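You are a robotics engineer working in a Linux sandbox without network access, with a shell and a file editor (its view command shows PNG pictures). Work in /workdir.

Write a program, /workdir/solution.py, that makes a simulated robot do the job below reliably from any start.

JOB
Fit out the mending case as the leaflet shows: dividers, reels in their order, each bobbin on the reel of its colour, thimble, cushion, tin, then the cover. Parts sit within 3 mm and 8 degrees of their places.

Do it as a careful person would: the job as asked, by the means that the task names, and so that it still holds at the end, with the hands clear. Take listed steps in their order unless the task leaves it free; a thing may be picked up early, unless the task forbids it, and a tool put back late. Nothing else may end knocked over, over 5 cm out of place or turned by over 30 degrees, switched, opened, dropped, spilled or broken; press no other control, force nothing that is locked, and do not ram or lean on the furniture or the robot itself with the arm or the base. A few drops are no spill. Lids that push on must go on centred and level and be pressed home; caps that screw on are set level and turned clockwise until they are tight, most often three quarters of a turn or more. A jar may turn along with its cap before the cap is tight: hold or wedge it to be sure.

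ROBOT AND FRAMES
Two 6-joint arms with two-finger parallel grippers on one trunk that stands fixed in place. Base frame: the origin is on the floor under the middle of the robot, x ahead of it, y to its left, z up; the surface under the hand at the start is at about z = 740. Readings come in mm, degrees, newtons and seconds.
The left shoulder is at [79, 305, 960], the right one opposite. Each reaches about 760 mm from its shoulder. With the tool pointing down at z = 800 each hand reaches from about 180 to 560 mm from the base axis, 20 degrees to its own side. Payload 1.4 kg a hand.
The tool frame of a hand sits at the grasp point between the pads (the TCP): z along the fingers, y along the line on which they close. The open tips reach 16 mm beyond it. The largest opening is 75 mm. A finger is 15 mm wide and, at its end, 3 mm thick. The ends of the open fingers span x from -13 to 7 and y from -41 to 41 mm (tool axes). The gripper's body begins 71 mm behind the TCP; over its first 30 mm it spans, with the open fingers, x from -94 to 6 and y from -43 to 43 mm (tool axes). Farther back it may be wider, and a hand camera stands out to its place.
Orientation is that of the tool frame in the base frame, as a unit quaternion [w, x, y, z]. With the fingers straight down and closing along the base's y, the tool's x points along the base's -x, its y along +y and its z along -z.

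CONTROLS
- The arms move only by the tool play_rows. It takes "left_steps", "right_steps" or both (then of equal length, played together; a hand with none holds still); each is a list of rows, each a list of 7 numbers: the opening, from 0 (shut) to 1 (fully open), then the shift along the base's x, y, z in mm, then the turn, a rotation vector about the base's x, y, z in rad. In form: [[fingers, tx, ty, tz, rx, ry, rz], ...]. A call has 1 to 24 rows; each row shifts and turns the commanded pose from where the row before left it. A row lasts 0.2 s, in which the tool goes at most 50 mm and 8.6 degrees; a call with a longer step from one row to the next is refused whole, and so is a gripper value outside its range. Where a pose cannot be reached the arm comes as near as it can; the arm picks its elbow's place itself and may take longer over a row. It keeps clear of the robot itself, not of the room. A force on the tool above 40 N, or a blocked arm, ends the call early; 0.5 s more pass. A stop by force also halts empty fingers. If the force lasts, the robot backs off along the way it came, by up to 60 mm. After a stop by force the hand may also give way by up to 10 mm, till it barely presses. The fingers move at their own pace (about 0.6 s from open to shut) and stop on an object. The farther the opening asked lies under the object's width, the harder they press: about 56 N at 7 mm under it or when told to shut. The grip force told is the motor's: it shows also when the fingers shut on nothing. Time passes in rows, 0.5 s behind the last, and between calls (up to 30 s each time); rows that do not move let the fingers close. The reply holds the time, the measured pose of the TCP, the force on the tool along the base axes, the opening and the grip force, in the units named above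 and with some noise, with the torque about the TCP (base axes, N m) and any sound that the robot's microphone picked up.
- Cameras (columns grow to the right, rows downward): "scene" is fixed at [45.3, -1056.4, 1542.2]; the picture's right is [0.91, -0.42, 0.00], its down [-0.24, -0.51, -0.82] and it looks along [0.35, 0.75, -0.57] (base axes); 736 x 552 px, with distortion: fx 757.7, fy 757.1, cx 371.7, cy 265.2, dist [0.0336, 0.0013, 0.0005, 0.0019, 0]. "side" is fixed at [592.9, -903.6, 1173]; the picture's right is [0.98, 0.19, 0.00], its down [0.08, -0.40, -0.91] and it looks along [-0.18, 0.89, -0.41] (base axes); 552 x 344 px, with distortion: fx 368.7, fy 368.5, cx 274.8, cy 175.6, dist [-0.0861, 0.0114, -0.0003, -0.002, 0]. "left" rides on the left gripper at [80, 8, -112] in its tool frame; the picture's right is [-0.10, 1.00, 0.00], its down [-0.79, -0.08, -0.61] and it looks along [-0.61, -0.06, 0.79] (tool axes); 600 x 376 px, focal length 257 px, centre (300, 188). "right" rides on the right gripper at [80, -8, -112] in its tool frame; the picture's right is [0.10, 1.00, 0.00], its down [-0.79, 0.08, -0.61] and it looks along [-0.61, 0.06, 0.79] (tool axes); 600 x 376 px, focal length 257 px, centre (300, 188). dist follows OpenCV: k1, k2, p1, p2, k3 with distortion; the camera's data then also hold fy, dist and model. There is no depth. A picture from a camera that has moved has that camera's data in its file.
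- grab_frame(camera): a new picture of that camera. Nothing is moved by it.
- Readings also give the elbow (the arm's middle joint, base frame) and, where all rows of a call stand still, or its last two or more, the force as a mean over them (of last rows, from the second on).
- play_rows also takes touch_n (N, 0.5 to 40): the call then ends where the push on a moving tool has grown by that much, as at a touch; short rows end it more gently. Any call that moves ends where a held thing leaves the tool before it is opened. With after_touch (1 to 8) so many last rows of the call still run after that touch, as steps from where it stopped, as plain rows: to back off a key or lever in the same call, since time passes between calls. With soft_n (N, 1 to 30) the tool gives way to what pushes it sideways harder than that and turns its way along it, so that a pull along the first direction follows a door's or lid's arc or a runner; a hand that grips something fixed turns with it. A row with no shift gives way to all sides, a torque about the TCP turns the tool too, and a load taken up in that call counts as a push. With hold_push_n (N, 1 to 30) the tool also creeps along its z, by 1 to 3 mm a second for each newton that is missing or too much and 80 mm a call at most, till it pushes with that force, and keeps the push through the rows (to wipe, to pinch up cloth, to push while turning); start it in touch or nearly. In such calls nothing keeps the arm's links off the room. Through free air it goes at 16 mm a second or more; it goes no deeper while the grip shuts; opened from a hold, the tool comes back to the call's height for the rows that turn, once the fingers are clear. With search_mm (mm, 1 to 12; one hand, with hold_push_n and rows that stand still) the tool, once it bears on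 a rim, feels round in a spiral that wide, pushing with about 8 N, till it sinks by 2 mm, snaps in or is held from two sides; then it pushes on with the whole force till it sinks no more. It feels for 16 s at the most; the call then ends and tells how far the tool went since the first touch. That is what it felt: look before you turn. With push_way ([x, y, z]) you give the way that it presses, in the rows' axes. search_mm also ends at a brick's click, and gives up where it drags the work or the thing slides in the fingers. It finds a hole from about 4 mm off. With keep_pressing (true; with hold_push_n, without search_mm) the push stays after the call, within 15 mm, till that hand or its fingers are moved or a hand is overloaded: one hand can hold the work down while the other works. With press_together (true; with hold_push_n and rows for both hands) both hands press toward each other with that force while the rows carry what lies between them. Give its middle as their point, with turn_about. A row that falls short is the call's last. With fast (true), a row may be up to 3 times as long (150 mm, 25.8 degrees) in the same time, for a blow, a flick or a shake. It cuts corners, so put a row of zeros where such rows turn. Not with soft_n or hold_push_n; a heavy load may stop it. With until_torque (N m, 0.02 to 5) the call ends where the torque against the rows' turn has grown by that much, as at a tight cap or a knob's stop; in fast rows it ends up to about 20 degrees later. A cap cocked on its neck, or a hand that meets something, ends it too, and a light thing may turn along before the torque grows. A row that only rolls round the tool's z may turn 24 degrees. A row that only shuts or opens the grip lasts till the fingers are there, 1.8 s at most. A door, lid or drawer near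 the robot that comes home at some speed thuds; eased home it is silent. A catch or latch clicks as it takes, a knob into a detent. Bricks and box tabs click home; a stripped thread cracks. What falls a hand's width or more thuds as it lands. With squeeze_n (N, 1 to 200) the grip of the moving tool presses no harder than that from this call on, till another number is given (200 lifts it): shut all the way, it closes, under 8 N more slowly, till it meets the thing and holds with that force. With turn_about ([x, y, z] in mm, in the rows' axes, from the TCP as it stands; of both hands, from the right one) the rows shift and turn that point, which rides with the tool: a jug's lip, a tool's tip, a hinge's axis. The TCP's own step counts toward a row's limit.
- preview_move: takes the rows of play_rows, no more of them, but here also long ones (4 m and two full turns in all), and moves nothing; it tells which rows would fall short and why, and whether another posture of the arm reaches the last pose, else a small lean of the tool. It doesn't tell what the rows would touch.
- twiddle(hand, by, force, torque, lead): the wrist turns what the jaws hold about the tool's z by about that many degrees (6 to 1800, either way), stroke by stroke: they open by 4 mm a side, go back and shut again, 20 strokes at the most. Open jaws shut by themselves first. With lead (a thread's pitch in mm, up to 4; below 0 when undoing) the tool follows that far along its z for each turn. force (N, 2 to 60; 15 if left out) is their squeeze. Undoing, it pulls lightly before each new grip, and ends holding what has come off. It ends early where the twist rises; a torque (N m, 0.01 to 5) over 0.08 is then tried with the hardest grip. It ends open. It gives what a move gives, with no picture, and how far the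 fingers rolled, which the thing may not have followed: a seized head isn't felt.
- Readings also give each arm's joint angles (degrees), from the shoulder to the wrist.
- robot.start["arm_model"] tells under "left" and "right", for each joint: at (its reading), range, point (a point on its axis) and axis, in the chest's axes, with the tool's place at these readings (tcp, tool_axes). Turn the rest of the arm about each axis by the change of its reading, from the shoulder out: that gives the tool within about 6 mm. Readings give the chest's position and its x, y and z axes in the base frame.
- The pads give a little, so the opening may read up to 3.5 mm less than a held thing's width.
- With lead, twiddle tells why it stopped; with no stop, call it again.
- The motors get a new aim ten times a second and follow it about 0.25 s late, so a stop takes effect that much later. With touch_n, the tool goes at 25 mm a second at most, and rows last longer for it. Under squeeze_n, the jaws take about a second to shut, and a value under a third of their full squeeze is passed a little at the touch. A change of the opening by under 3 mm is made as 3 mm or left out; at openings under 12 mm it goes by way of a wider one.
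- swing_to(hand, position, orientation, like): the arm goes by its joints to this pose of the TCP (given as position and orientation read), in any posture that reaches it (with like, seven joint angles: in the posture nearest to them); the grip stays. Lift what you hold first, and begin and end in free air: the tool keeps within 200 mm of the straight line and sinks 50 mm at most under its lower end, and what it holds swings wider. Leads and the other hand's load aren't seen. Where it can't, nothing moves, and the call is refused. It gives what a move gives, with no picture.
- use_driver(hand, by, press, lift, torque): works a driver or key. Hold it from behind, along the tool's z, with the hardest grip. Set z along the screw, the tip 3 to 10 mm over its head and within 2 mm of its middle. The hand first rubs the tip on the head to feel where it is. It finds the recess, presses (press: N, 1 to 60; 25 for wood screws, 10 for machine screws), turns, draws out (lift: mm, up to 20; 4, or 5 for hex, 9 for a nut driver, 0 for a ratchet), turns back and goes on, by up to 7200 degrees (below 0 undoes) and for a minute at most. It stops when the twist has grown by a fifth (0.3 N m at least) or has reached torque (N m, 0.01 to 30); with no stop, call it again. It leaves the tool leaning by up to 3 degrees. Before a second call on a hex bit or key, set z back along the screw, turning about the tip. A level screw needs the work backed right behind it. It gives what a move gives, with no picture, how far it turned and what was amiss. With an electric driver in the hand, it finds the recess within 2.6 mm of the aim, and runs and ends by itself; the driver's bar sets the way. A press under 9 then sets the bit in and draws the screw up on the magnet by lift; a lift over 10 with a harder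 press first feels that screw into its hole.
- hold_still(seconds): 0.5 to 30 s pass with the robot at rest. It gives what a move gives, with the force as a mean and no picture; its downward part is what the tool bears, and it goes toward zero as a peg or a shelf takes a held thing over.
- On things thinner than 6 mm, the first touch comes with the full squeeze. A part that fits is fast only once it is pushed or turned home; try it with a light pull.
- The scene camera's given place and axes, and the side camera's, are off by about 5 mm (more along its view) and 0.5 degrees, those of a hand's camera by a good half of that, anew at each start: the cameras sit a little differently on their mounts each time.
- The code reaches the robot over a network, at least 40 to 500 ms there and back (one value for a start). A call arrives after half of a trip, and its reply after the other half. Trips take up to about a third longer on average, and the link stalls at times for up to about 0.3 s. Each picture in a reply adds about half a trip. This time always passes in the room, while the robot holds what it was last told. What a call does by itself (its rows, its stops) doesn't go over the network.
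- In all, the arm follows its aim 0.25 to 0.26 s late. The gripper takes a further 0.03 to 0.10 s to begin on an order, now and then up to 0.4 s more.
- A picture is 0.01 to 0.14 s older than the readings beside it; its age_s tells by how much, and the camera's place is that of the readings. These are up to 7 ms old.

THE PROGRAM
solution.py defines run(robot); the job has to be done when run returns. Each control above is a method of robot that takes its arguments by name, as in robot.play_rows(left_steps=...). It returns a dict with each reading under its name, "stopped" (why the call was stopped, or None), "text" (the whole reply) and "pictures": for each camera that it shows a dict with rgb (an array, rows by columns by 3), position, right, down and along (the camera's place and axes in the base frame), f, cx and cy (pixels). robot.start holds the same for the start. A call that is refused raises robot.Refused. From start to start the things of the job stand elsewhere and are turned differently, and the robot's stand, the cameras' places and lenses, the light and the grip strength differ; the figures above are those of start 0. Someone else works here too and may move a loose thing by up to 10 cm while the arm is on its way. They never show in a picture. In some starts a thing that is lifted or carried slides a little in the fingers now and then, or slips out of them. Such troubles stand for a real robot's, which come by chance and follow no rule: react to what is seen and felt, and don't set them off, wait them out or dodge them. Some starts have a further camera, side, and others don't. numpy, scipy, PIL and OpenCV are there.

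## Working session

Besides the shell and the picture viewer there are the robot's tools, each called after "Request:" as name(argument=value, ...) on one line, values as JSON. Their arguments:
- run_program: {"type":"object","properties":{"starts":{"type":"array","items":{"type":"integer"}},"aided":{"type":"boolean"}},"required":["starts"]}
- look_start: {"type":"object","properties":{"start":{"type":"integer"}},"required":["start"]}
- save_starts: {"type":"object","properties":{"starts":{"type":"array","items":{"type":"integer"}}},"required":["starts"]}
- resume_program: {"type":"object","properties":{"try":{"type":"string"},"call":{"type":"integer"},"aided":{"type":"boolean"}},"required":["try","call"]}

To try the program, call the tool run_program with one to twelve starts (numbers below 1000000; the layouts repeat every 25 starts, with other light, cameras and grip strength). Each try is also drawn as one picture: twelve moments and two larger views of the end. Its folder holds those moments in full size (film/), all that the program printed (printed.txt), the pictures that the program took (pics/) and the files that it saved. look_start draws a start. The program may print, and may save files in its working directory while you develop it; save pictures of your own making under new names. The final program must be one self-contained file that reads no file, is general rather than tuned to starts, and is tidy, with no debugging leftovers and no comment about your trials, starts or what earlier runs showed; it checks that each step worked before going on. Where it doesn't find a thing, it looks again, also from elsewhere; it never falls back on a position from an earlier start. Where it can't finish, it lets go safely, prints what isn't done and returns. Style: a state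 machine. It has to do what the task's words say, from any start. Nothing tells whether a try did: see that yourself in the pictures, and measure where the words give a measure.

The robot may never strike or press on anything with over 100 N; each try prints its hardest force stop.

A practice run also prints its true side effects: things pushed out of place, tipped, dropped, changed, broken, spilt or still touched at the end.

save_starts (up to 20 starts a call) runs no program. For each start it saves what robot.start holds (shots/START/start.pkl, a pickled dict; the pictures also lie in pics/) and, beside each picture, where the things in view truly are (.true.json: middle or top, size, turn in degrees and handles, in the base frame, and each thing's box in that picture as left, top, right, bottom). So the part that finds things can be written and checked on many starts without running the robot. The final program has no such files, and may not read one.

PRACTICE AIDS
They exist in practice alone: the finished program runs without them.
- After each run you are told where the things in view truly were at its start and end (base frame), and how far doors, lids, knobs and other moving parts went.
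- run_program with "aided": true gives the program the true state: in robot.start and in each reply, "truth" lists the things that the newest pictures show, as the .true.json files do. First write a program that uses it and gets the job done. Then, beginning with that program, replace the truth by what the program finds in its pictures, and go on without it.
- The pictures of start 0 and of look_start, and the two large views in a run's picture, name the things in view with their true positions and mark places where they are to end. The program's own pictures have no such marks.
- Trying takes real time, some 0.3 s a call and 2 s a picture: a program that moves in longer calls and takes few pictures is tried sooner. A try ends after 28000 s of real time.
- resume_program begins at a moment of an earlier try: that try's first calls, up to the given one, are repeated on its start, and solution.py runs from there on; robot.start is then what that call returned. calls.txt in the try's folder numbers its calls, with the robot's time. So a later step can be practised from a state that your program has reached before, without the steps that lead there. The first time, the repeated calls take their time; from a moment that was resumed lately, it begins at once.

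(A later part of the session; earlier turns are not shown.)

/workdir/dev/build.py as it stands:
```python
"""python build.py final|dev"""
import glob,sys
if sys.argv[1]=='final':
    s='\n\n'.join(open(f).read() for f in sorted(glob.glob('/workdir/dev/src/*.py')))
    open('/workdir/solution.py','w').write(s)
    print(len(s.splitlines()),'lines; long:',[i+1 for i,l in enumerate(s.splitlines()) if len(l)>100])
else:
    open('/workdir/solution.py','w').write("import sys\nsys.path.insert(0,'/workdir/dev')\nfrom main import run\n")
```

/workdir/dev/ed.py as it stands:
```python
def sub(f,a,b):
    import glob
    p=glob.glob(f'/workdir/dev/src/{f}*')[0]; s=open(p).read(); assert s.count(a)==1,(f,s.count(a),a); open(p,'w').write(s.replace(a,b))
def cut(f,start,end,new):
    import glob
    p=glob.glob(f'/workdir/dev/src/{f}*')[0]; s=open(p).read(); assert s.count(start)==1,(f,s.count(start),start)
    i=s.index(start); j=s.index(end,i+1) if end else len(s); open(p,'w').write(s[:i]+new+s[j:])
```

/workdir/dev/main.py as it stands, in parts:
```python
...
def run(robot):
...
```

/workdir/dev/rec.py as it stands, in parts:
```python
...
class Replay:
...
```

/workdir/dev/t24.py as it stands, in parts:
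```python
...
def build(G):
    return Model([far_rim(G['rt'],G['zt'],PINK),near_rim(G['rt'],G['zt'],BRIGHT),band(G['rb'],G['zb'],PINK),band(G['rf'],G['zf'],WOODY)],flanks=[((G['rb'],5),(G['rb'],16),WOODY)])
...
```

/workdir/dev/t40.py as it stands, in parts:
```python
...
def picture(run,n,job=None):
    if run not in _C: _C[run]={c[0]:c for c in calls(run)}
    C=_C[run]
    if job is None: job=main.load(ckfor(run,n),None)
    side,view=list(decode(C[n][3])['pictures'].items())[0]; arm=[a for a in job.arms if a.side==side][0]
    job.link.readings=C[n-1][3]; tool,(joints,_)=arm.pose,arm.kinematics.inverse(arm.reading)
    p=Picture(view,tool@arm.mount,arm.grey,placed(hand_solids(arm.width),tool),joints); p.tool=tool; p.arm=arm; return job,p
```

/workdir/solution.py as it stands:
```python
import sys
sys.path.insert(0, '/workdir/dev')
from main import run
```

View /workdir/v/a.png

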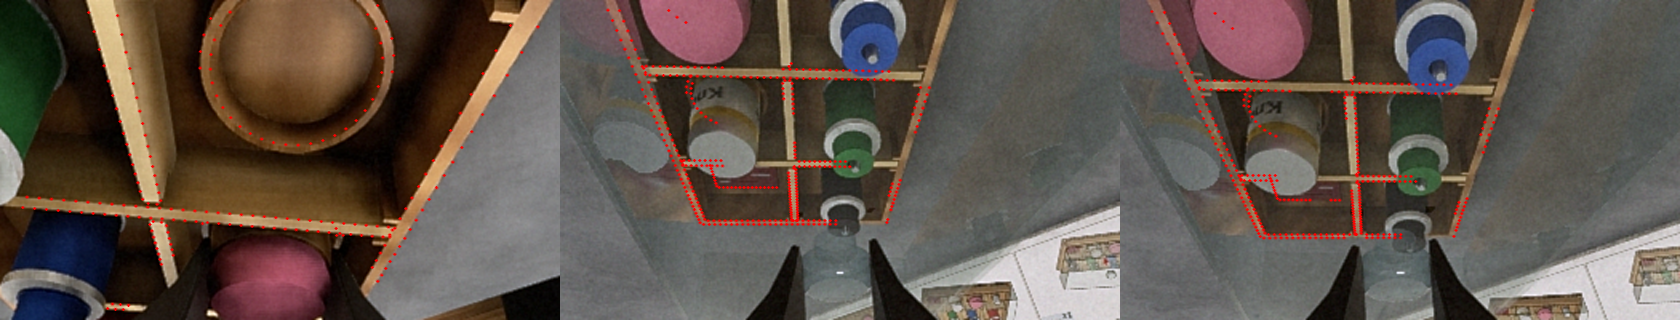

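```bash
cd /workdir/dev
echo '{"until":"job.link.readings[\"time\"]>1500 or sum(job.setbacks.values())>7"}' > cfg.json; cat cfg.json
cat > chk.py <<'EOF'
"""smoke test against a recorded run until it diverges"""
import main,os,json
from lib import *
from rec import *
os.makedirs('/tmp/x',exist_ok=True); os.chdir('/tmp/x')
r=Replay(18)
try: main.run(r)
except End as e: print(e)
print(open('log.txt').read()[-1500:])
EOF
python chk.py
```

```text
{"until":"job.link.readings[\"time\"]>1500 or sum(job.setbacks.values())>7"}
104 end
104 -1.3   2.1]
30    fit case 5 0.64 237 [-0.8  2.1 -0.2 11.3  1.2  1.7]
30    fit case 5 0.37 152 [ 0.6 -1.9 -0.2 -0.5 -2.8  4. ]
30    fit case 5 0.34 147 [-0.5  1.9 -0.1  5.   2.8  4. ]
30    fit case 5 0.07 29 [ 0.9  0.5  1.5  0.7  4.6 -1.8]
30    fit case 5 0.05 22 [-0.9 -0.6  1.5 -1.4 -1.6 -5.2]
33    fit case 5 0.89 302 [ 0.6 -2.1  0.2 -1.3 -3.   1.1]
36    fit case 5 0.94 370 [-0.1 -0.4 -0.2  0.4  0.2 -0.6]
39    fit case 5 0.98 355 [ 0.   0.1 -0.  -0.8 -2.2  0.9]
42    fit case 5 0.90 284 [-0.  -0.2 -0.   0.3  0.3 -0.1]
45    fit case 5 0.94 325 [ 0.1  0.2 -0.  -0.1  0.   0.1]
48    fit case 5 0.93 329 [ 0.  -0.  -0.  -0.5  0.9 -0.5]
48 STATE SEARCH  t=52 cpu=7
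103    found leaflet [679.1 -22.8 740. ] -7.5
103    found rack [405.3 365.4 741.1] -75.9
103    found cushion [ 591.1 -101.8  739.7] -0.0
103    found tin [ 475.2 -210.3  739.8] 0.0
103    found red reel [295.2 -35.8 739.8] -0.0
103    found blue reel [ 469.1 -374.1  740.2] 0.0
103    found green reel [ 387.8 -243.2  739.8] 0.0
103    found black reel [254.3  39.5 739.9] 0.0
103    found red bobbin [ 291.1 -344.7  739.9] 0.0
103    found blue bobbin [ 585.6 -284.6  740. ] 0.0
103    found green bobbin [319.6 -77.5 740. ] -0.0
103    found black bobbin [593.3  91.  740. ] -0.0
103    found thimble [ 343.1 -312.   740. ] 0.0
103    found cover [628. 354. 740.] 178.0
103 STATE PLAN  t=104 cpu=24
103 STATE PULL_CASE left [25. 67. 35.] tilt 30 [451.  38.] by [  0.   0.  30. -51.   2.   0.] t=104 cpu=27
104 PRINT end
```

Request:
run_program(starts=[0,1,2,3,4,5,6,7,8,9])

```text
start 0: the program ran to its end; ended at 1216 s after 1267 calls; force stops 0; side effects: mc thimble is still touched; picture: runs/020_start0/film.png
truly, at the start (base frame, mm): mending case middle [566.0, -50.0, 771.0], turned 179.0 degrees; long divider middle [477.0, 298.0, 758.0], turned -75.0 degrees; short divider middle [361.0, 267.0, 758.0], turned -75.0 degrees; short divider middle [400.0, 278.0, 758.0], turned -75.0 degrees; short divider middle [438.0, 288.0, 758.0], turned -75.0 degrees; red cotton reel middle [512.0, -197.0, 759.0], turned -4.0 degrees; red bobbin middle [376.0, -409.0, 746.0], turned -168.0 degrees; blue cotton reel middle [404.0, -191.0, 759.0], turned -91.0 degrees; blue bobbin middle [685.0, -167.0, 746.0], turned -36.0 degrees; green cotton reel middle [616.0, -411.0, 759.0], turned -46.0 degrees; green bobbin middle [365.0, -265.0, 746.0],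 turned -102.0 degrees; black cotton reel middle [427.0, -440.0, 759.0], turned 178.0 degrees; black bobbin middle [532.0, -447.0, 746.0], turned 144.0 degrees; thimble middle [354.0, 16.0, 751.0], turned -10.0 degrees; pin cushion middle [514.0, -289.0, 760.0], turned 148.0 degrees; button tin middle [658.0, -272.0, 763.0], turned -113.0 degrees
truly, at the end (base frame, mm): mending case middle [462.0, -18.0, 771.0], turned -179.0 degrees; long divider middle [462.0, -18.0, 760.0], turned 1.0 degrees; short divider middle [402.0, -20.0, 760.0], turned -89.0 degrees; short divider middle [462.0, -18.0, 760.0], turned -89.0 degrees; short divider middle [523.0, -19.0, 773.0], turned -88.0 degrees; red cotton reel middle [553.0, -49.0, 767.0], turned 12.0 degrees; red bobbin middle [553.0, -49.0, 792.0], turned -133.0 degrees; blue cotton reel middle [493.0, -50.0, 767.0], turned -75.0 degrees; blue bobbin middle [493.0, -50.0, 792.0], turned -22.0 degrees; green cotton reel middle [433.0, -52.0, 767.0], turned -30.0 degrees; green bobbin middle [433.0, -51.0, 792.0], turned -71.0 degrees; black cotton reel middle [372.0, -52.0, 767.0], turned -135.0 degrees; black bobbin middle [373.0, -52.0, 792.0], turned -170.0 degrees; thimble middle [552.0, 18.0, 772.0], turned -10.0 degrees; pin cushion middle [514.0, -289.0, 760.0], turned 148.0 degrees; button tin middle [658.0, -272.0, 763.0], turned -113.0 degrees
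297 SEAT: the short divider 1 does not go in
376 SEAT: the short divider 1 does not go in
462 SEAT: the short divider 1 does not go in
532 SEAT: the short divider 1 does not go in
619 SEAT: the short divider 1 does not go in
703 SEAT: the short divider 1 does not go in
786 SEAT: the short divider 1 does not go in
1267 SEAT: the case is not where it was

start 1: the program ran to its end; ended at 962 s after 750 calls; force stops 1, the hardest at 40 N; side effects: mc short is still touched; picture: runs/020_start1/film.png
truly, at the start (base frame, mm): mending case middle [492.0, 13.0, 771.0], turned 94.0 degrees; long divider middle [463.0, 334.0, 758.0], turned -91.0 degrees; short divider middle [343.0, 337.0, 758.0], turned -91.0 degrees; short divider middle [383.0, 336.0, 758.0], turned -91.0 degrees; short divider middle [423.0, 335.0, 758.0], turned -91.0 degrees; red cotton reel middle [543.0, -287.0, 759.0], turned 143.0 degrees; red bobbin middle [367.0, -40.0, 746.0], turned 100.0 degrees; blue cotton reel middle [507.0, -173.0, 759.0], turned 11.0 degrees; blue bobbin middle [639.0, -94.0, 746.0], turned 47.0 degrees; green cotton reel middle [537.0, -474.0, 759.0], turned 78.0 degrees; green bobbin middle [584.0, -229.0, 746.0], turned 125.0 degrees; black cotton reel middle [326.0, 46.0, 759.0], turned 79.0 degrees; black bobbin middle [380.0, -150.0, 746.0], turned -154.0 degrees; thimble middle [628.0, -284.0, 751.0], turned 50.0 degrees; pin cushion middle [642.0, -341.0, 760.0], turned 145.0 degrees; button tin middle [538.0, -373.0, 763.0], turned -172.0 degrees
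truly, at the end (base frame, mm): mending case middle [493.0, 13.0, 771.0], turned 94.0 degrees; long divider middle [494.0, 12.0, 760.0], turned 94.0 degrees; short divider middle [343.0, 338.0, 758.0], turned -92.0 degrees; short divider middle [499.0, 13.0, 790.0], turned -174.0 degrees; short divider middle [497.0, -47.0, 760.0], turned -176.0 degrees; red cotton reel middle [543.0, -287.0, 759.0], turned 143.0 degrees; red bobbin middle [367.0, -40.0, 746.0], turned 100.0 degrees; blue cotton reel middle [507.0, -173.0, 759.0], turned 11.0 degrees; blue bobbin middle [639.0, -94.0, 746.0], turned 47.0 degrees; green cotton reel middle [537.0, -474.0, 759.0], turned 78.0 degrees; green bobbin middle [584.0, -229.0, 746.0], turned 125.0 degrees; black cotton reel middle [326.0, 46.0, 759.0], turned 79.0 degrees; black bobbin middle [380.0, -150.0, 746.0], turned -154.0 degrees; thimble middle [628.0, -284.0, 751.0], turned 50.0 degrees; pin cushion middle [642.0, -341.0, 760.0], turned 145.0 degrees; button tin middle [538.0, -373.0, 763.0], turned -172.0 degrees
216 PICK: the left hand was stopped: stopped in row 1 (left hand): the force on the tool passed its limit at 40 N (the readings are from after the stop); the commanded pose is now the measured one
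301 SEAT: the short divider 2 does not go in
365 SEAT: the short divider 2 does not go in
421 SEAT: the short divider 2 does not go in
511 SEAT: the short divider 2 does not go in
592 SEAT: the short divider 2 does not go in
668 SEAT: the short divider 2 does not go in
750 SEAT: the short divider 2 does not go in

start 2: the program ran to its end; ended at 793 s after 734 calls; force stops 0; side effects: none; picture: runs/020_start2/film.png
truly, at the start (base frame, mm): mending case middle [430.0, 22.0, 771.0], turned -91.0 degrees; long divider middle [371.0, 305.0, 758.0], turned -105.0 degrees; short divider middle [255.0, 335.0, 758.0], turned -105.0 degrees; short divider middle [293.0, 325.0, 758.0], turned -105.0 degrees; short divider middle [332.0, 315.0, 758.0], turned -105.0 degrees; red cotton reel middle [318.0, 16.0, 759.0], turned 164.0 degrees; red bobbin middle [286.0, -158.0, 746.0], turned -21.0 degrees; blue cotton reel middle [444.0, -452.0, 759.0], turned -163.0 degrees; blue bobbin middle [530.0, -385.0, 746.0], turned 9.0 degrees; green cotton reel middle [423.0, -195.0, 759.0], turned -142.0 degrees; green bobbin middle [479.0, -173.0, 746.0], turned -44.0 degrees; black cotton reel middle [332.0, -229.0, 759.0], turned -133.0 degrees; black bobbin middle [259.0, 7.0, 746.0], turned -114.0 degrees; thimble middle [275.0, -45.0, 751.0], turned 156.0 degrees; pin cushion middle [268.0, -319.0, 760.0], turned 124.0 degrees; button tin middle [264.0, -471.0, 763.0], turned 172.0 degrees
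truly, at the end (base frame, mm): mending case middle [430.0, 22.0, 771.0], turned -91.0 degrees; long divider middle [430.0, 22.0, 760.0], turned 89.0 degrees; short divider middle [429.0, -38.0, 760.0], turned 179.0 degrees; short divider middle [430.0, 22.0, 760.0], turned 179.0 degrees; short divider middle [432.0, 82.0, 760.0], turned 179.0 degrees; red cotton reel middle [465.0, 111.0, 767.0], turned 131.0 degrees; red bobbin middle [465.0, 112.0, 792.0], turned 7.0 degrees; blue cotton reel middle [464.0, 51.0, 767.0], turned -70.0 degrees; blue bobbin middle [464.0, 51.0, 792.0], turned 67.0 degrees; green cotton reel middle [462.0, -9.0, 767.0], turned -101.0 degrees; green bobbin middle [462.0, -8.0, 792.0], turned -15.0 degrees; black cotton reel middle [461.0, -70.0, 767.0], turned -91.0 degrees; black bobbin middle [461.0, -68.0, 792.0], turned -147.0 degrees; thimble middle [399.0, 112.0, 772.0], turned -177.0 degrees; pin cushion middle [398.0, 53.0, 768.0], turned -148.0 degrees; button tin middle [397.0, -8.0, 771.0], turned -86.0 degrees
734 the case is fitted out

start 3: the program ran to its end; ended at 1044 s after 825 calls; force stops 0; side effects: none; picture: runs/020_start3/film.png
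truly, at the start (base frame, mm): mending case middle [503.0, 145.0, 771.0], turned -88.0 degrees; long divider middle [480.0, 460.0, 758.0], turned -56.0 degrees; short divider middle [381.0, 392.0, 758.0], turned -56.0 degrees; short divider middle [414.0, 415.0, 758.0], turned -56.0 degrees; short divider middle [447.0, 437.0, 758.0], turned -56.0 degrees; red cotton reel middle [656.0, 201.0, 759.0], turned -135.0 degrees; red bobbin middle [459.0, -143.0, 746.0], turned 96.0 degrees; blue cotton reel middle [379.0, -199.0, 759.0], turned 79.0 degrees; blue bobbin middle [512.0, -181.0, 746.0], turned -49.0 degrees; green cotton reel middle [458.0, -86.0, 759.0], turned 98.0 degrees; green bobbin middle [646.0, 50.0, 746.0], turned 11.0 degrees; black cotton reel middle [350.0, 68.0, 759.0], turned -74.0 degrees; black bobbin middle [325.0, -133.0, 746.0], turned -98.0 degrees; thimble middle [389.0, 196.0, 751.0], turned -40.0 degrees; pin cushion middle [623.0, -249.0, 760.0], turned -2.0 degrees; button tin middle [341.0, 138.0, 763.0], turned 99.0 degrees
truly, at the end (base frame, mm): mending case middle [503.0, 145.0, 771.0], turned -88.0 degrees; long divider middle [504.0, 145.0, 760.0], turned -88.0 degrees; short divider middle [506.0, 85.0, 760.0], turned 2.0 degrees; short divider middle [504.0, 145.0, 760.0], turned 2.0 degrees; short divider middle [502.0, 205.0, 760.0], turned 2.0 degrees; red cotton reel middle [534.0, 236.0, 767.0], turned -164.0 degrees; red bobbin middle [534.0, 235.0, 792.0], turned 128.0 degrees; blue cotton reel middle [535.0, 176.0, 767.0], turned 92.0 degrees; blue bobbin middle [536.0, 176.0, 792.0], turned -1.0 degrees; green cotton reel middle [537.0, 116.0, 767.0], turned 85.0 degrees; green bobbin middle [538.0,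 116.0, 792.0], turned -3.0 degrees; black cotton reel middle [539.0, 56.0, 767.0], turned -71.0 degrees; black bobbin middle [540.0, 56.0, 792.0], turned -66.0 degrees; thimble middle [467.0, 234.0, 772.0], turned -33.0 degrees; pin cushion middle [470.0, 173.0, 768.0], turned 15.0 degrees; button tin middle [471.0, 113.0, 771.0], turned 71.0 degrees
619 SEAT: the thimble does not go in
761 PICK: the cover is not where it was
781 SET_DOWN: the left hand has no free way
817 CHECK: the case is not where it was
825 the case is fitted out

start 4: the program ran to its end; ended at 434 s after 380 calls; force stops 0; side effects: mc short is still touched; picture: runs/020_start4/film.png
truly, at the start (base frame, mm): mending case middle [665.0, 64.0, 771.0], turned -33.0 degrees; long divider middle [551.0, 340.0, 758.0], turned -98.0 degrees; short divider middle [432.0, 358.0, 758.0], turned -98.0 degrees; short divider middle [472.0, 352.0, 758.0], turned -98.0 degrees; short divider middle [511.0, 346.0, 758.0], turned -98.0 degrees; red cotton reel middle [631.0, -191.0, 759.0], turned -146.0 degrees; red bobbin middle [534.0, -256.0, 746.0], turned -163.0 degrees; blue cotton reel middle [592.0, -301.0, 759.0], turned 93.0 degrees; blue bobbin middle [428.0, -140.0, 746.0], turned 64.0 degrees; green cotton reel middle [453.0, -288.0, 759.0], turned -54.0 degrees; green bobbin middle [699.0, -290.0, 746.0], turned -166.0 degrees; black cotton reel middle [470.0, -38.0, 759.0], turned -165.0 degrees; black bobbin middle [450.0, 103.0, 746.0], turned 116.0 degrees; thimble middle [620.0, -136.0, 751.0], turned -146.0 degrees; pin cushion middle [730.0, -137.0, 760.0], turned -78.0 degrees; button tin middle [507.0, -140.0, 763.0], turned 4.0 degrees
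truly, at the end (base frame, mm): mending case middle [486.0, 40.0, 771.0], turned -77.0 degrees; long divider middle [486.0, 40.0, 760.0], turned 103.0 degrees; short divider middle [432.0, 357.0, 758.0], turned -98.0 degrees; short divider middle [471.0, 352.0, 758.0], turned -98.0 degrees; short divider middle [469.0, 99.0, 847.0], turned -166.0 degrees; red cotton reel middle [631.0, -191.0, 759.0], turned -146.0 degrees; red bobbin middle [534.0, -256.0, 746.0], turned -163.0 degrees; blue cotton reel middle [592.0, -301.0, 759.0], turned 93.0 degrees; blue bobbin middle [428.0, -140.0, 746.0], turned 64.0 degrees; green cotton reel middle [453.0, -288.0, 759.0], turned -54.0 degrees; green bobbin middle [699.0, -290.0, 746.0], turned -166.0 degrees; black cotton reel middle [454.0, -221.0, 759.0], turned -180.0 degrees; black bobbin middle [417.0, 217.0, 746.0], turned 131.0 degrees; thimble middle [620.0, -136.0, 751.0], turned -146.0 degrees; pin cushion middle [730.0, -137.0, 760.0], turned -78.0 degrees; button tin middle [507.0, -140.0, 763.0], turned 4.0 degrees
379 SEAT: the short divider 1 does not go in
380 PLAN: the short divider 1 can't be brought to its place
380 PLAN: there is no place for the case within reach
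380 PLAN: there is no place for the case within reach
380 PLAN: there is no place for the case within reach
380 PLAN: there is no place for the case within reach
380 PLAN: there is no place for the case within reach
380 PLAN: there is no place for the case within reach

start 5: the program ran to its end; ended at 935 s after 857 calls; force stops 0; side effects: none; picture: runs/020_start5/film.png
truly, at the start (base frame, mm): mending case middle [571.0, 159.0, 771.0], turned -177.0 degrees; long divider middle [473.0, 406.0, 758.0], turned -100.0 degrees; short divider middle [355.0, 428.0, 758.0], turned -100.0 degrees; short divider middle [394.0, 421.0, 758.0], turned -100.0 degrees; short divider middle [434.0, 413.0, 758.0], turned -100.0 degrees; red cotton reel middle [560.0, -190.0, 759.0], turned -5.0 degrees; red bobbin middle [641.0, 19.0, 746.0], turned 60.0 degrees; blue cotton reel middle [442.0, 23.0, 759.0], turned -12.0 degrees; blue bobbin middle [392.0, 91.0, 746.0], turned 102.0 degrees; green cotton reel middle [572.0, -305.0, 759.0], turned -54.0 degrees; green bobbin middle [392.0, -333.0, 746.0], turned -149.0 degrees; black cotton reel middle [392.0, 176.0, 759.0], turned 138.0 degrees; black bobbin middle [529.0, -22.0, 746.0], turned -84.0 degrees; thimble middle [347.0, 227.0, 751.0], turned 128.0 degrees; pin cushion middle [573.0, -103.0, 760.0], turned 110.0 degrees; button tin middle [383.0, -270.0, 763.0], turned 65.0 degrees
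truly, at the end (base frame, mm): mending case middle [464.0, 36.0, 771.0], turned -119.0 degrees; long divider middle [464.0, 36.0, 760.0], turned 61.0 degrees; short divider middle [435.0, -16.0, 760.0], turned 151.0 degrees; short divider middle [464.0, 36.0, 760.0], turned 151.0 degrees; short divider middle [494.0, 89.0, 760.0], turned 151.0 degrees; red cotton reel middle [537.0, 99.0, 767.0], turned 88.0 degrees; red bobbin middle [536.0, 99.0, 792.0], turned 93.0 degrees; blue cotton reel middle [507.0, 46.0, 767.0], turned -23.0 degrees; blue bobbin middle [507.0, 47.0, 792.0], turned 104.0 degrees; green cotton reel middle [478.0, -6.0, 767.0], turned -22.0 degrees; green bobbin middle [479.0, -5.0, 792.0], turned -117.0 degrees; black cotton reel middle [449.0, -58.0, 767.0], turned 82.0 degrees; black bobbin middle [450.0, -58.0, 792.0], turned -83.0 degrees; thimble middle [480.0, 131.0, 772.0], turned 129.0 degrees; pin cushion middle [450.0, 79.0, 768.0], turned 157.0 degrees; button tin middle [421.0, 27.0, 771.0], turned 97.0 degrees
160 PICK: the blue bobbin is not where it was
206 PULL_CASE: the case is not where it was
538 PICK: the red bobbin is not where it was
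857 the case is fitted out

start 6: the program ran to its end; ended at 466 s after 426 calls; force stops 0; side effects: mc case on the floor; mc long on the floor; mc short is still touched; picture: runs/020_start6/film.png
truly, at the start (base frame, mm): mending case middle [534.0, 111.0, 771.0], turned 4.0 degrees; long divider middle [534.0, 323.0, 758.0], turned -110.0 degrees; short divider middle [421.0, 363.0, 758.0], turned -110.0 degrees; short divider middle [458.0, 350.0, 758.0], turned -110.0 degrees; short divider middle [496.0, 336.0, 758.0], turned -110.0 degrees; red cotton reel middle [420.0, -134.0, 759.0], turned -155.0 degrees; red bobbin middle [566.0, -323.0, 746.0], turned -10.0 degrees; blue cotton reel middle [343.0, -93.0, 759.0], turned 60.0 degrees; blue bobbin middle [286.0, -41.0, 746.0], turned -71.0 degrees; green cotton reel middle [617.0, -298.0, 759.0], turned -134.0 degrees; green bobbin middle [475.0, -53.0, 746.0], turned 177.0 degrees; black cotton reel middle [422.0, -72.0, 759.0], turned -88.0 degrees; black bobbin middle [532.0, -201.0, 746.0], turned -96.0 degrees; thimble middle [322.0, 183.0, 751.0], turned -82.0 degrees; pin cushion middle [625.0, -201.0, 760.0], turned -8.0 degrees; button tin middle [355.0, 134.0, 763.0], turned 27.0 degrees
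truly, at the end (base frame, mm): mending case middle [-34.0, 373.0, 25.0], turned 73.0 degrees; long divider middle [-89.0, 306.0, 2.0], turned -157.0 degrees; short divider middle [421.0, 363.0, 758.0], turned -109.0 degrees; short divider middle [459.0, 349.0, 758.0], turned -110.0 degrees; short divider middle [286.0, 461.0, 922.0], turned -146.0 degrees; red cotton reel middle [420.0, -134.0, 759.0], turned -155.0 degrees; red bobbin middle [566.0, -323.0, 746.0], turned -10.0 degrees; blue cotton reel middle [343.0, -93.0, 759.0], turned 60.0 degrees; blue bobbin middle [286.0, -41.0, 746.0], turned -71.0 degrees; green cotton reel middle [617.0, -298.0, 759.0], turned -134.0 degrees; green bobbin middle [475.0, -53.0, 746.0], turned 177.0 degrees; black cotton reel middle [422.0, -72.0, 759.0], turned -88.0 degrees; black bobbin middle [532.0, -201.0, 746.0], turned -96.0 degrees; thimble middle [322.0, 183.0, 751.0], turned -82.0 degrees; pin cushion middle [625.0, -201.0, 760.0], turned -8.0 degrees; button tin middle [364.0, 213.0, 763.0], turned 42.0 degrees
250 SEAT: the case is not where it was
426 PLAN: there is no place for the case within reach
426 PLAN: there is no place for the case within reach
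426 PLAN: there is no place for the case within reach
426 PLAN: there is no place for the case within reach
426 PLAN: there is no place for the case within reach
426 PLAN: there is no place for the case within reach
426 PLAN: there is no place for the case within reach

start 7: the program ran to its end; ended at 804 s after 745 calls; force stops 0; side effects: mc short is still touched; picture: runs/020_start7/film.png
truly, at the start (base frame, mm): mending case middle [478.0, 118.0, 771.0], turned -17.0 degrees; long divider middle [395.0, 390.0, 758.0], turned -94.0 degrees; short divider middle [276.0, 398.0, 758.0], turned -94.0 degrees; short divider middle [316.0, 395.0, 758.0], turned -94.0 degrees; short divider middle [356.0, 393.0, 758.0], turned -94.0 degrees; red cotton reel middle [383.0, -280.0, 759.0], turned -137.0 degrees; red bobbin middle [596.0, -223.0, 746.0], turned 158.0 degrees; blue cotton reel middle [355.0, -141.0, 759.0], turned 121.0 degrees; blue bobbin middle [278.0, -19.0, 746.0], turned -128.0 degrees; green cotton reel middle [484.0, -234.0, 759.0], turned -26.0 degrees; green bobbin middle [388.0, -28.0, 746.0], turned 83.0 degrees; black cotton reel middle [495.0, -28.0, 759.0], turned 96.0 degrees; black bobbin middle [572.0, -132.0, 746.0], turned 46.0 degrees; thimble middle [536.0, -266.0, 751.0], turned -28.0 degrees; pin cushion middle [496.0, -131.0, 760.0], turned -44.0 degrees; button tin middle [409.0, -340.0, 763.0], turned -109.0 degrees
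truly, at the end (base frame, mm): mending case middle [392.0, 41.0, 771.0], turned -31.0 degrees; long divider middle [392.0, 41.0, 760.0], turned 149.0 degrees; short divider middle [276.0, 398.0, 758.0], turned -94.0 degrees; short divider middle [316.0, 395.0, 758.0], turned -94.0 degrees; short divider middle [336.0, 67.0, 789.0], turned 61.0 degrees; red cotton reel middle [383.0, -280.0, 759.0], turned -137.0 degrees; red bobbin middle [596.0, -223.0, 746.0], turned 158.0 degrees; blue cotton reel middle [355.0, -141.0, 759.0], turned 121.0 degrees; blue bobbin middle [278.0, -19.0, 746.0], turned -128.0 degrees; green cotton reel middle [484.0, -234.0, 759.0], turned -26.0 degrees; green bobbin middle [310.0, -81.0, 746.0], turned 67.0 degrees; black cotton reel middle [428.0, -182.0, 759.0], turned 81.0 degrees; black bobbin middle [572.0, -132.0, 746.0], turned 46.0 degrees; thimble middle [536.0, -266.0, 751.0], turned -28.0 degrees; pin cushion middle [496.0, -131.0, 760.0], turned -44.0 degrees; button tin middle [409.0, -340.0, 763.0], turned -109.0 degrees
274 SEAT: the short divider 1 does not go in
339 SEAT: the short divider 1 does not go in
415 SEAT: the short divider 1 does not go in
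479 SEAT: the short divider 1 does not go in
548 SEAT: the short divider 1 does not go in
615 SEAT: the short divider 1 does not go in
681 SEAT: the short divider 1 does not go in
745 SEAT: the short divider 1 does not go in

start 8: the program ran to its end; ended at 1515 s after 1095 calls; force stops 0; side effects: mc cover is still touched; picture: runs/020_start8/film.png
truly, at the start (base frame, mm): mending case middle [618.0, 136.0, 771.0], turned 4.0 degrees; long divider middle [506.0, 367.0, 758.0], turned -95.0 degrees; short divider middle [386.0, 378.0, 758.0], turned -95.0 degrees; short divider middle [426.0, 374.0, 758.0], turned -95.0 degrees; short divider middle [466.0, 371.0, 758.0], turned -95.0 degrees; red cotton reel middle [442.0, -112.0, 759.0], turned -23.0 degrees; red bobbin middle [390.0, -263.0, 746.0], turned 155.0 degrees; blue cotton reel middle [408.0, -214.0, 759.0], turned -164.0 degrees; blue bobbin middle [469.0, -309.0, 746.0], turned 57.0 degrees; green cotton reel middle [462.0, -167.0, 759.0], turned -84.0 degrees; green bobbin middle [376.0, 5.0, 746.0], turned 78.0 degrees; black cotton reel middle [545.0, -41.0, 759.0], turned -32.0 degrees; black bobbin middle [658.0, -26.0, 746.0], turned -138.0 degrees; thimble middle [345.0, 166.0, 751.0], turned -174.0 degrees; pin cushion middle [738.0, -173.0, 760.0], turned -85.0 degrees; button tin middle [465.0, 9.0, 763.0], turned -165.0 degrees
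truly, at the end (base frame, mm): mending case middle [469.0, 53.0, 771.0], turned 19.0 degrees; long divider middle [470.0, 53.0, 760.0], turned -161.0 degrees; short divider middle [526.0, 73.0, 760.0], turned 109.0 degrees; short divider middle [470.0, 53.0, 772.0], turned 110.0 degrees; short divider middle [413.0, 33.0, 760.0], turned 109.0 degrees; red cotton reel middle [373.0, 54.0, 767.0], turned 11.0 degrees; red bobbin middle [374.0, 54.0, 792.0], turned -156.0 degrees; blue cotton reel middle [430.0, 74.0, 767.0], turned -131.0 degrees; blue bobbin middle [431.0, 75.0, 792.0], turned 104.0 degrees; green cotton reel middle [487.0, 94.0, 767.0], turned -81.0 degrees; green bobbin middle [487.0, 94.0, 792.0], turned 80.0 degrees; black cotton reel middle [544.0, 114.0, 767.0], turned -14.0 degrees; black bobbin middle [544.0, 113.0, 792.0], turned -108.0 degrees; thimble middle [395.0, -8.0, 772.0], turned 174.0 degrees; pin cushion middle [451.0, 12.0, 768.0], turned -52.0 degrees; button tin middle [508.0, 32.0, 771.0], turned -147.0 degrees
268 SEAT: the long divider does not go in
447 SEAT: the short divider 2 does not go in
525 SEAT: the short divider 2 does not go in
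596 SEAT: the short divider 2 does not go in
893 PICK: the black bobbin is not where it was
994 PICK: the cushion is not where it was

start 9: the program ran to its end; ended at 986 s after 953 calls; force stops 0; side effects: mc short is still touched; picture: runs/020_start9/film.png
truly, at the start (base frame, mm): mending case middle [499.0, 97.0, 771.0], turned 5.0 degrees; long divider middle [433.0, 388.0, 758.0], turned -86.0 degrees; short divider middle [313.0, 380.0, 758.0], turned -86.0 degrees; short divider middle [353.0, 383.0, 758.0], turned -86.0 degrees; short divider middle [393.0, 385.0, 758.0], turned -86.0 degrees; red cotton reel middle [525.0, -192.0, 759.0], turned -134.0 degrees; red bobbin middle [317.0, 69.0, 746.0], turned -170.0 degrees; blue cotton reel middle [373.0, -77.0, 759.0], turned 84.0 degrees; blue bobbin middle [281.0, -332.0, 746.0], turned -178.0 degrees; green cotton reel middle [419.0, -228.0, 759.0], turned -31.0 degrees; green bobbin middle [581.0, -47.0, 746.0], turned -65.0 degrees; black cotton reel middle [481.0, -25.0, 759.0], turned 86.0 degrees; black bobbin middle [518.0, -358.0, 746.0], turned -107.0 degrees; thimble middle [281.0, 245.0, 751.0], turned -106.0 degrees; pin cushion middle [297.0, 141.0, 760.0], turned -145.0 degrees; button tin middle [425.0, -308.0, 763.0], turned 47.0 degrees
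truly, at the end (base frame, mm): mending case middle [417.0, -29.0, 771.0], turned 5.0 degrees; long divider middle [416.0, -29.0, 760.0], turned -175.0 degrees; short divider middle [313.0, 380.0, 758.0], turned -86.0 degrees; short divider middle [417.0, -39.0, 799.0], turned 97.0 degrees; short divider middle [357.0, -35.0, 772.0], turned 95.0 degrees; red cotton reel middle [525.0, -192.0, 759.0], turned -134.0 degrees; red bobbin middle [348.0, 219.0, 746.0], turned -141.0 degrees; blue cotton reel middle [333.0, -198.0, 759.0], turned 69.0 degrees; blue bobbin middle [281.0, -332.0, 746.0], turned -178.0 degrees; green cotton reel middle [419.0, -228.0, 759.0], turned -31.0 degrees; green bobbin middle [591.0, -237.0, 746.0], turned -94.0 degrees; black cotton reel middle [472.0, -157.0, 759.0], turned 71.0 degrees; black bobbin middle [518.0, -358.0, 746.0], turned -107.0 degrees; thimble middle [281.0, 245.0, 751.0], turned -106.0 degrees; pin cushion middle [297.0, 141.0, 760.0], turned -145.0 degrees; button tin middle [425.0, -308.0, 763.0], turned 47.0 degrees
375 SEAT: the short divider 1 does not go in
445 SEAT: the short divider 1 does not go in
525 SEAT: the short divider 1 does not go in
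611 SEAT: the short divider 1 does not go in
684 SEAT: the short divider 1 does not go in
762 SEAT: the short divider 1 does not go in
879 SEAT: the short divider 2 does not go in
953 SEAT: the short divider 2 does not go in
```

```bash
cd /workdir/runs; for s in 0 7 9 4; do echo "== $s"; awk '/STATE PICK short divider 1/{f=1} f{print}' 020_start$s/log.txt | grep -v "fit case" | head -34 | cut -c1-120; done
```

```text
== 0
193 STATE PICK short divider 1 left tilt 30 cost 125 from [449. 287.] yaw -76 to [-60.   0.] yaw 90 seat True t=225 cpu=
197    fit short divider 1 3 1.00 79 [-0.   0.  -0.1  0.1  0.3  0. ]
200    fit short divider 1 3 1.00 71 [ 0.   0.   0.3 -2.   0.5 -0.5]
202   hold short divider 1 [-0.2  0.1 -0.2  0.  -1.3  0.5] F [-0.8  0.7  2. ] w 3.1
206    fit short divider 1 3 0.57 8 [-0.  -0.  -0.2 -0.1  0.3 -0. ]
206 STATE SEAT  t=238 cpu=35
209    fit short divider 1 3 0.50 7 [ 0.   0.   0.  -0.  -0.1 -0. ]
209   sight 3.6 [-0.2  0.8 -0.4  2.  -2.7 47.6] F [ 0.8 -0.9 -0.8] w 3.1
215    fit short divider 1 3 0.43 6 [-0. -0. -0.  0.  0.  0.]
215   sight 3.1 [-0.  -0.8 -0.2  3.1  0.2 31.2] F [ 2.8 -0.7  0.9] w 3.1
221    fit short divider 1 3 0.43 6 [-0. -0. -0.  0.  0.  0.]
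221   sight 3.0 [ 0.2 -0.6 -0.2  2.9  0.5 31. ] F [ 0.9 -0.5  3.8] w 3.1
227    fit short divider 1 3 0.43 6 [-0. -0. -0.  0. -0.  0.]
227   sight 2.8 [ 0.2 -0.6 -0.1  2.7  0.3 30.7] F [-0.7  0.4  2.9] w 3.1
231    fit short divider 1 3 0.36 5 [-0.  -0.   0.   0.   0.2 -0. ]
231   sight 1.4 [-0.2 -0.4  0.5 -0.5  0.8  8.6] F [-2.4  3.1 18.2] w 2.8
231   lower False [-0.2 -0.4  0.5 -0.5  0.8  8.6] F [-2.4  3.1 18.2]
234    fit short divider 1 3 0.57 8 [-0.  -0.  -0.1  0.   0.5 -0.1]
234   sight 5.2 [-0.4  2.6 -0.4 -5.2  0.4 20.4] F [-1.2 -0.6 -0.8] w 2.8
240    fit short divider 1 3 0.50 7 [ 0.  -0.  -0.1  0.  -0.  -0. ]
240   sight 4.6 [-0.3  0.4 -0.2 -1.6 -4.1 26.5] F [ 0.  -0.3 -0.3] w 2.8
245    fit short divider 1 3 0.43 6 [ 0.  -0.  -0.1  0.  -0.1 -0. ]
245   sight 1.3 [-0.  -0.1 -0.2  0.6 -1.  29.2] F [-2.5  1.4  0. ] w 2.8
249    fit short divider 1 3 0.50 7 [ 0.  -0.  -0.   0.  -0.1 -0. ]
249   sight 2.1 [-0.2 -1.2  0.2  1.6  1.1  9. ] F [-4.5  3.  14. ] w 2.8
249   lower False [-0.2 -1.2  0.2  1.6  1.1  9. ] F [-4.5  3.  14. ]
252    fit short divider 1 3 0.50 7 [ 0.  -0.  -0.1  0.  -0.1 -0. ]
252   sight 1.8 [-0.8 -1.  -0.   1.7 -0.5 25.3] F [ 0.9 -0.4 -0.7] w 2.8
255    fit short divider 1 3 0.43 6 [ 0.  -0.  -0.1  0.  -0.  -0. ]
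255   sight 0.5 [-0.3 -0.2 -0.1  0.3  0.3 28.1] F [-0.7  1.  -0.5] w 2.8
259    fit short divider 1 3 0.43 6 [ 0.  -0.  -0.   0.  -0.1 -0. ]
259   sight 1.6 [-0.3 -1.5  0.1  1.6  0.   9.3] F [ 1.   2.7 14.5] w 2.8
259   lower False [-0.3 -1.5  0.1  1.6  0.   9.3] F [ 1.   2.7 14.5]
262    fit short divider 1 3 0.50 7 [ 0.  -0.  -0.1  0.  -0.1 -0. ]
== 7
202 STATE PICK short divider 1 left tilt 25 cost 64 from [346. 393.] yaw 86 to [-60.   0.] yaw -90 seat True t=265 cpu=3
206    fit short divider 1 3 0.87 69 [-0.  -0.   0.  -0.9  0.1  0.3]
209    fit short divider 1 3 0.87 64 [-0.   0.   0.  -1.9  0.7 -0.2]
211   hold short divider 1 [-0.1 -0.  -0.1  0.1  0.5  1.2] F [-0.1  0.3  0.3] w 2.9
215    fit short divider 1 3 0.57 8 [ 0.  -0.  -0.1 -0.  -0.  -0. ]
215 STATE SEAT  t=281 cpu=38
219    fit short divider 1 3 0.57 8 [-0.   0.  -0.  -0.1  0.1  0. ]
219   sight 1.3 [ 0.4  0.7  0.5 -1.2 -0.1 50. ] F [-0.4  0.9  0.8] w 2.9
223    fit short divider 1 3 0.71 10 [ 0.  -0.1 -0.  -0.8 -0.  -0.1]
223   sight 0.8 [-0.1 -0.1 -0.  -0.5  0.6 28.9] F [ 0.3 -1.1 -0.7] w 2.9
224   lower False [-0.1 -0.9  0.   1.8 -0.4 20. ] F [1.  2.2 5.8]
227    fit short divider 1 3 0.75 12 [ 0.  -0.1 -0.1 -1.4 -0.  -0.1]
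227   sight 0.9 [-0.1 -1.3  0.1 -0.1 -0.8 30.8] F [ 0.6 -0.3 -1.6] w 2.9
230    fit short divider 1 3 0.69 11 [ 0.  -0.  -0.  -0.2 -0.   0. ]
230   sight 1.1 [-0.  -0.4 -0.1  0.8 -0.7 29.1] F [ 2.3  0.5 -1.5] w 2.9
231   lower False [ 0.2 -0.6  0.1  1.6 -0.5 19.7] F [1.4 2.  6.5]
234    fit short divider 1 3 0.69 11 [-0.  -0.  -0.  -0.3 -0.   0. ]
234   sight 2.8 [ 0.1 -0.7 -0.1  2.1 -1.7 31.3] F [ 0.5  0.3 -1.4] w 2.9
239    fit short divider 1 3 0.69 11 [-0.  -0.  -0.1 -0.  -0.   0. ]
239   sight 0.9 [-0.1 -0.2 -0.3  0.7  0.2 29.7] F [-1.8  1.   0.4] w 2.9
240   lower False [-0.4 -0.8 -0.   1.3 -0.6 20. ] F [-0.1  3.6  6.4]
243    fit short divider 1 3 0.69 11 [-0.  -0.  -0.  -0.1 -0.   0. ]
243   sight 3.1 [-0.5 -1.  -0.1  3.  -0.5 30.4] F [-0.8 -0.6 -1.6] w 2.9
247    fit short divider 1 3 0.75 12 [-0.   0.  -0.  -0.1 -0.   0. ]
247   sight 0.8 [-0.2 -0.1  0.   0.7 -0.3 28.2] F [-0.1 -0.6 -0.5] w 2.9
248   lower False [-0.1 -0.6 -0.   1.  -0.7 19.3] F [2.7 2.4 5.4]
251    fit short divider 1 3 0.69 11 [-0.  -0.  -0.  -0.3 -0.   0. ]
251   sight 2.3 [ 0.1 -0.6  0.2 -2.3 -0.5 31.1] F [-0.4  0.2 -0.8] w 2.9
254    fit short divider 1 3 0.75 12 [ 0.   0.  -0.1  0.  -0.1  0. ]
254   sight 1.7 [ 0.3 -0.2  0.1 -1.7  0.3 29.8] F [-1.2  0.8 -0.1] w 2.9
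257    fit short divider 1 3 0.75 12 [ 0.   0.  -0.1 -0.  -0.   0. ]
257   sight 0.9 [ 0.2 -0.2  0.  -0.7 -0.6 29.1] F [ 1.3 -0.3 -1.8] w 2.9
258   lower False [ 0.1 -0.6  0.1 -0.  -0.2 22.4] F [ 2.3  3.3 16. ]
261    fit short divider 1 3 0.75 12 [ 0.  -0.  -0.1 -0.1 -0.1  0. ]
== 9
289 STATE PICK short divider 1 left tilt 25 cost 60 from [388. 387.] yaw 93 to [-60.   0.] yaw -90 seat True t=338 cpu=4
293    fit short divider 1 3 0.99 79 [-0.  -0.   0.2 -0.6 -0.7  0.1]
296    fit short divider 1 3 0.97 73 [-0.   0.  -0.2 -2.   0.2 -0.1]
299   hold short divider 1 [-0.2  0.   0.1 -0.3 -0.3  0.4] F [-0.3 -0.1  0.2] w 3.0
303    fit short divider 1 3 0.86 12 [ 0.  -0.  -0.2  0.  -0.1 -0. ]
303 STATE SEAT  t=353 cpu=45
307    fit short divider 1 3 0.79 11 [-0.   0.  -0.1 -0.  -0.   0. ]
307   sight 2.3 [ 0.2  0.9  0.2  2.  -0.8 51.4] F [-0.8 -0.6  1.4] w 3.0
310    fit short divider 1 3 0.86 12 [ 0.   0.  -0.1 -0.  -0.1  0. ]
310   sight 0.5 [-0.1 -0.   0.1  0.5  0.1 29.9] F [0.  0.3 0.5] w 3.0
314    fit short divider 1 3 0.86 12 [ 0.  -0.  -0.   0.  -0.  -0.1]
314   sight 1.8 [-0.6 -0.2  0.2 -1.7 -0.4  3.2] F [-4.1  5.4 18.7] w 3.0
314   lower False [-0.6 -0.2  0.2 -1.7 -0.4  3.2] F [-4.1  5.4 18.7]
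317    fit short divider 1 3 0.64 9 [-0.  -0.  -0.1  0.  -0.  -0. ]
317   sight 3.0 [-0.5 -0.1 -0.1 -2.8 -0.9 27.2] F [ 0.3 -0.2 -1. ] w 3.0
320    fit short divider 1 3 0.71 10 [ 0.   0.  -0.1 -0.  -0.1  0. ]
320   sight 1.6 [-0.1 -0.  -0.2 -1.2  0.8 28.7] F [ 0.  -0.3 -0.6] w 3.0
323    fit short divider 1 3 0.79 11 [ 0.   0.  -0.1 -0.  -0.1  0. ]
323   sight 1.0 [-0.1  0.  -0.4 -0.8 -0.2 28.5] F [-0.1 -0.3 -0.1] w 3.0
327    fit short divider 1 3 0.64 9 [ 0.  -0.  -0.   0.   0.1 -0. ]
327   sight 1.1 [-0.7 -0.2 -0.4 -0.9  0.2  7.5] F [-2.5  5.6 24.6] w 3.0
327   lower False [-0.7 -0.2 -0.4 -0.9  0.2  7.5] F [-2.5  5.6 24.6]
330    fit short divider 1 3 0.64 9 [ 0. -0. -0.  0.  0. -0.]
330   sight 3.0 [-0.5 -0.3 -0.3 -2.5 -1.3 26.6] F [-0.9  0.2 -0.9] w 3.0
334    fit short divider 1 3 0.64 9 [ 0. -0. -0.  0. -0. -0.]
334   sight 1.1 [-0.1 -0.2 -0.2 -0.8  0.5 29.7] F [ 1.  -0.1  0.5] w 3.0
338    fit short divider 1 3 0.64 9 [ 0.  -0.  -0.   0.  -0.1 -0. ]
338   sight 0.6 [-0.4 -0.5 -0.3  0.1  0.3  7.7] F [-4.   5.8 22.5] w 3.0
338   lower False [-0.4 -0.5 -0.3  0.1  0.3  7.7] F [-4.   5.8 22.5]
341    fit short divider 1 3 0.64 9 [ 0. -0. -0.  0. -0. -0.]
341   sight 2.2 [-0.3 -0.4 -0.3  0.8 -1.7 27. ] F [ 0.8 -0.2 -1. ] w 3.0
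344    fit short divider 1 3 0.64 9 [ 0. -0. -0.  0. -0. -0.]
344   sight 1.3 [-0.  -0.2 -0.3  0.5 -0.8 28.3] F [ 1.7 -1.2 -1.3] w 3.0
348    fit short divider 1 3 0.79 11 [ 0.  -0.  -0.   0.  -0.1 -0. ]
== 4
281 STATE PICK short divider 1 left tilt 10 cost 81 from [494. 352.] yaw 82 to [-60.   0.] yaw 90 seat True t=335 cpu=44
285    fit short divider 1 3 0.92 77 [-0.  -0.   0.4  1.   0.2  0.2]
288    fit short divider 1 3 0.88 74 [-0.   0.  -0.1 -0.9  0.8  0.2]
290   hold short divider 1 [ 0.  -0.  -0.4 -0.4 -0.3  0.4] F [ 1.1 -0.5  0.3] w 3.1
294    fit short divider 1 3 0.62 10 [-0.   0.  -0.  -0.  -0.1  0. ]
294 STATE SEAT  t=351 cpu=45
297    fit short divider 1 3 0.75 12 [-0.   0.   0.  -0.   0.1  0. ]
297   sight 2.6 [-0.3  0.1 -0.2 -2.2  1.1 48. ] F [-1.   1.2  0.7] w 3.1
303    fit short divider 1 3 0.69 11 [-0.   0.  -0.1 -0.  -0.1  0.1]
303   sight 1.1 [ 0.1 -0.1  0.2  0.8  0.5 29.7] F [-2.9  2.1  0.4] w 3.1
307    fit short divider 1 3 0.88 14 [-0.   0.   0.1 -0.   0.   0.1]
307   sight 0.9 [0.1 0.3 0.2 0.8 0.2 2.4] F [-2.3  1.8 11.3] w 3.1
307   lower False [0.1 0.3 0.2 0.8 0.2 2.4] F [-2.3  1.8 11.3]
310    fit short divider 1 3 0.75 12 [-0.   0.  -0.1 -0.   0.   0.1]
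310   sight 0.7 [ 0.2  0.4  0.1  0.4  0.5 27.5] F [ 0.8 -0.4 -1.5] w 3.1
314    fit short divider 1 3 0.75 12 [-0.   0.  -0.  -0.  -0.   0.1]
314   sight 0.6 [ 0.   0.2  0.   0.2  0.6 28.8] F [-0.5 -0.6 -0.5] w 3.1
318    fit short divider 1 3 0.88 14 [-0.   0.   0.1 -0.   0.   0. ]
318   sight 0.2 [-0.   0.1  0.   0.2  0.   2.7] F [ 1.1 -1.7  9.8] w 3.1
318   lower False [-0.   0.1  0.   0.2  0.   2.7] F [ 1.1 -1.7  9.8]
321    fit short divider 1 3 0.88 14 [-0.   0.  -0.1 -0.  -0.   0.1]
321   sight 1.1 [ 0.1  0.1 -0.2 -1.1  0.  31.2] F [-0.1 -0.1 -2.2] w 3.1
326    fit short divider 1 3 0.81 13 [-0.   0.  -0.1 -0.  -0.1  0.1]
326   sight 1.9 [-0.  -0.  -0.2 -1.2 -1.3 29.9] F [ 0.1 -0.3  1.2] w 3.1
329    fit short divider 1 3 0.75 12 [-0.   0.  -0.  -0.  -0.   0.1]
329   sight 1.7 [ 0.   0.1 -0.1 -1.4 -0.8 28.6] F [0.7 0.4 0. ] w 3.1
332    fit short divider 1 3 0.81 13 [-0.   0.  -0.1 -0.  -0.   0.1]
332   sight 1.0 [-0.1 -0.  -0.1 -0.3 -0.9 29.2] F [-2.   0.2 -0.1] w 3.1
336    fit short divider 1 3 0.88 14 [-0.   0.   0.1 -0.   0.   0. ]
336   sight 0.5 [-0.2  0.2 -0.  -0.5  0.1  3. ] F [-3.3  1.7 14.9] w 3.1
336   lower False [-0.2  0.2 -0.  -0.5  0.1  3. ] F [-3.3  1.7 14.9]
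339    fit short divider 1 3 0.88 14 [-0.   0.  -0.1 -0.   0.   0.1]
339   sight 0.5 [-0.1  0.4  0.   0.4  0.2 25.3] F [ 1.3 -0.1 -1. ] w 3.1
344    fit short divider 1 3 0.88 14 [-0.   0.  -0.1 -0.  -0.1  0.1]
```

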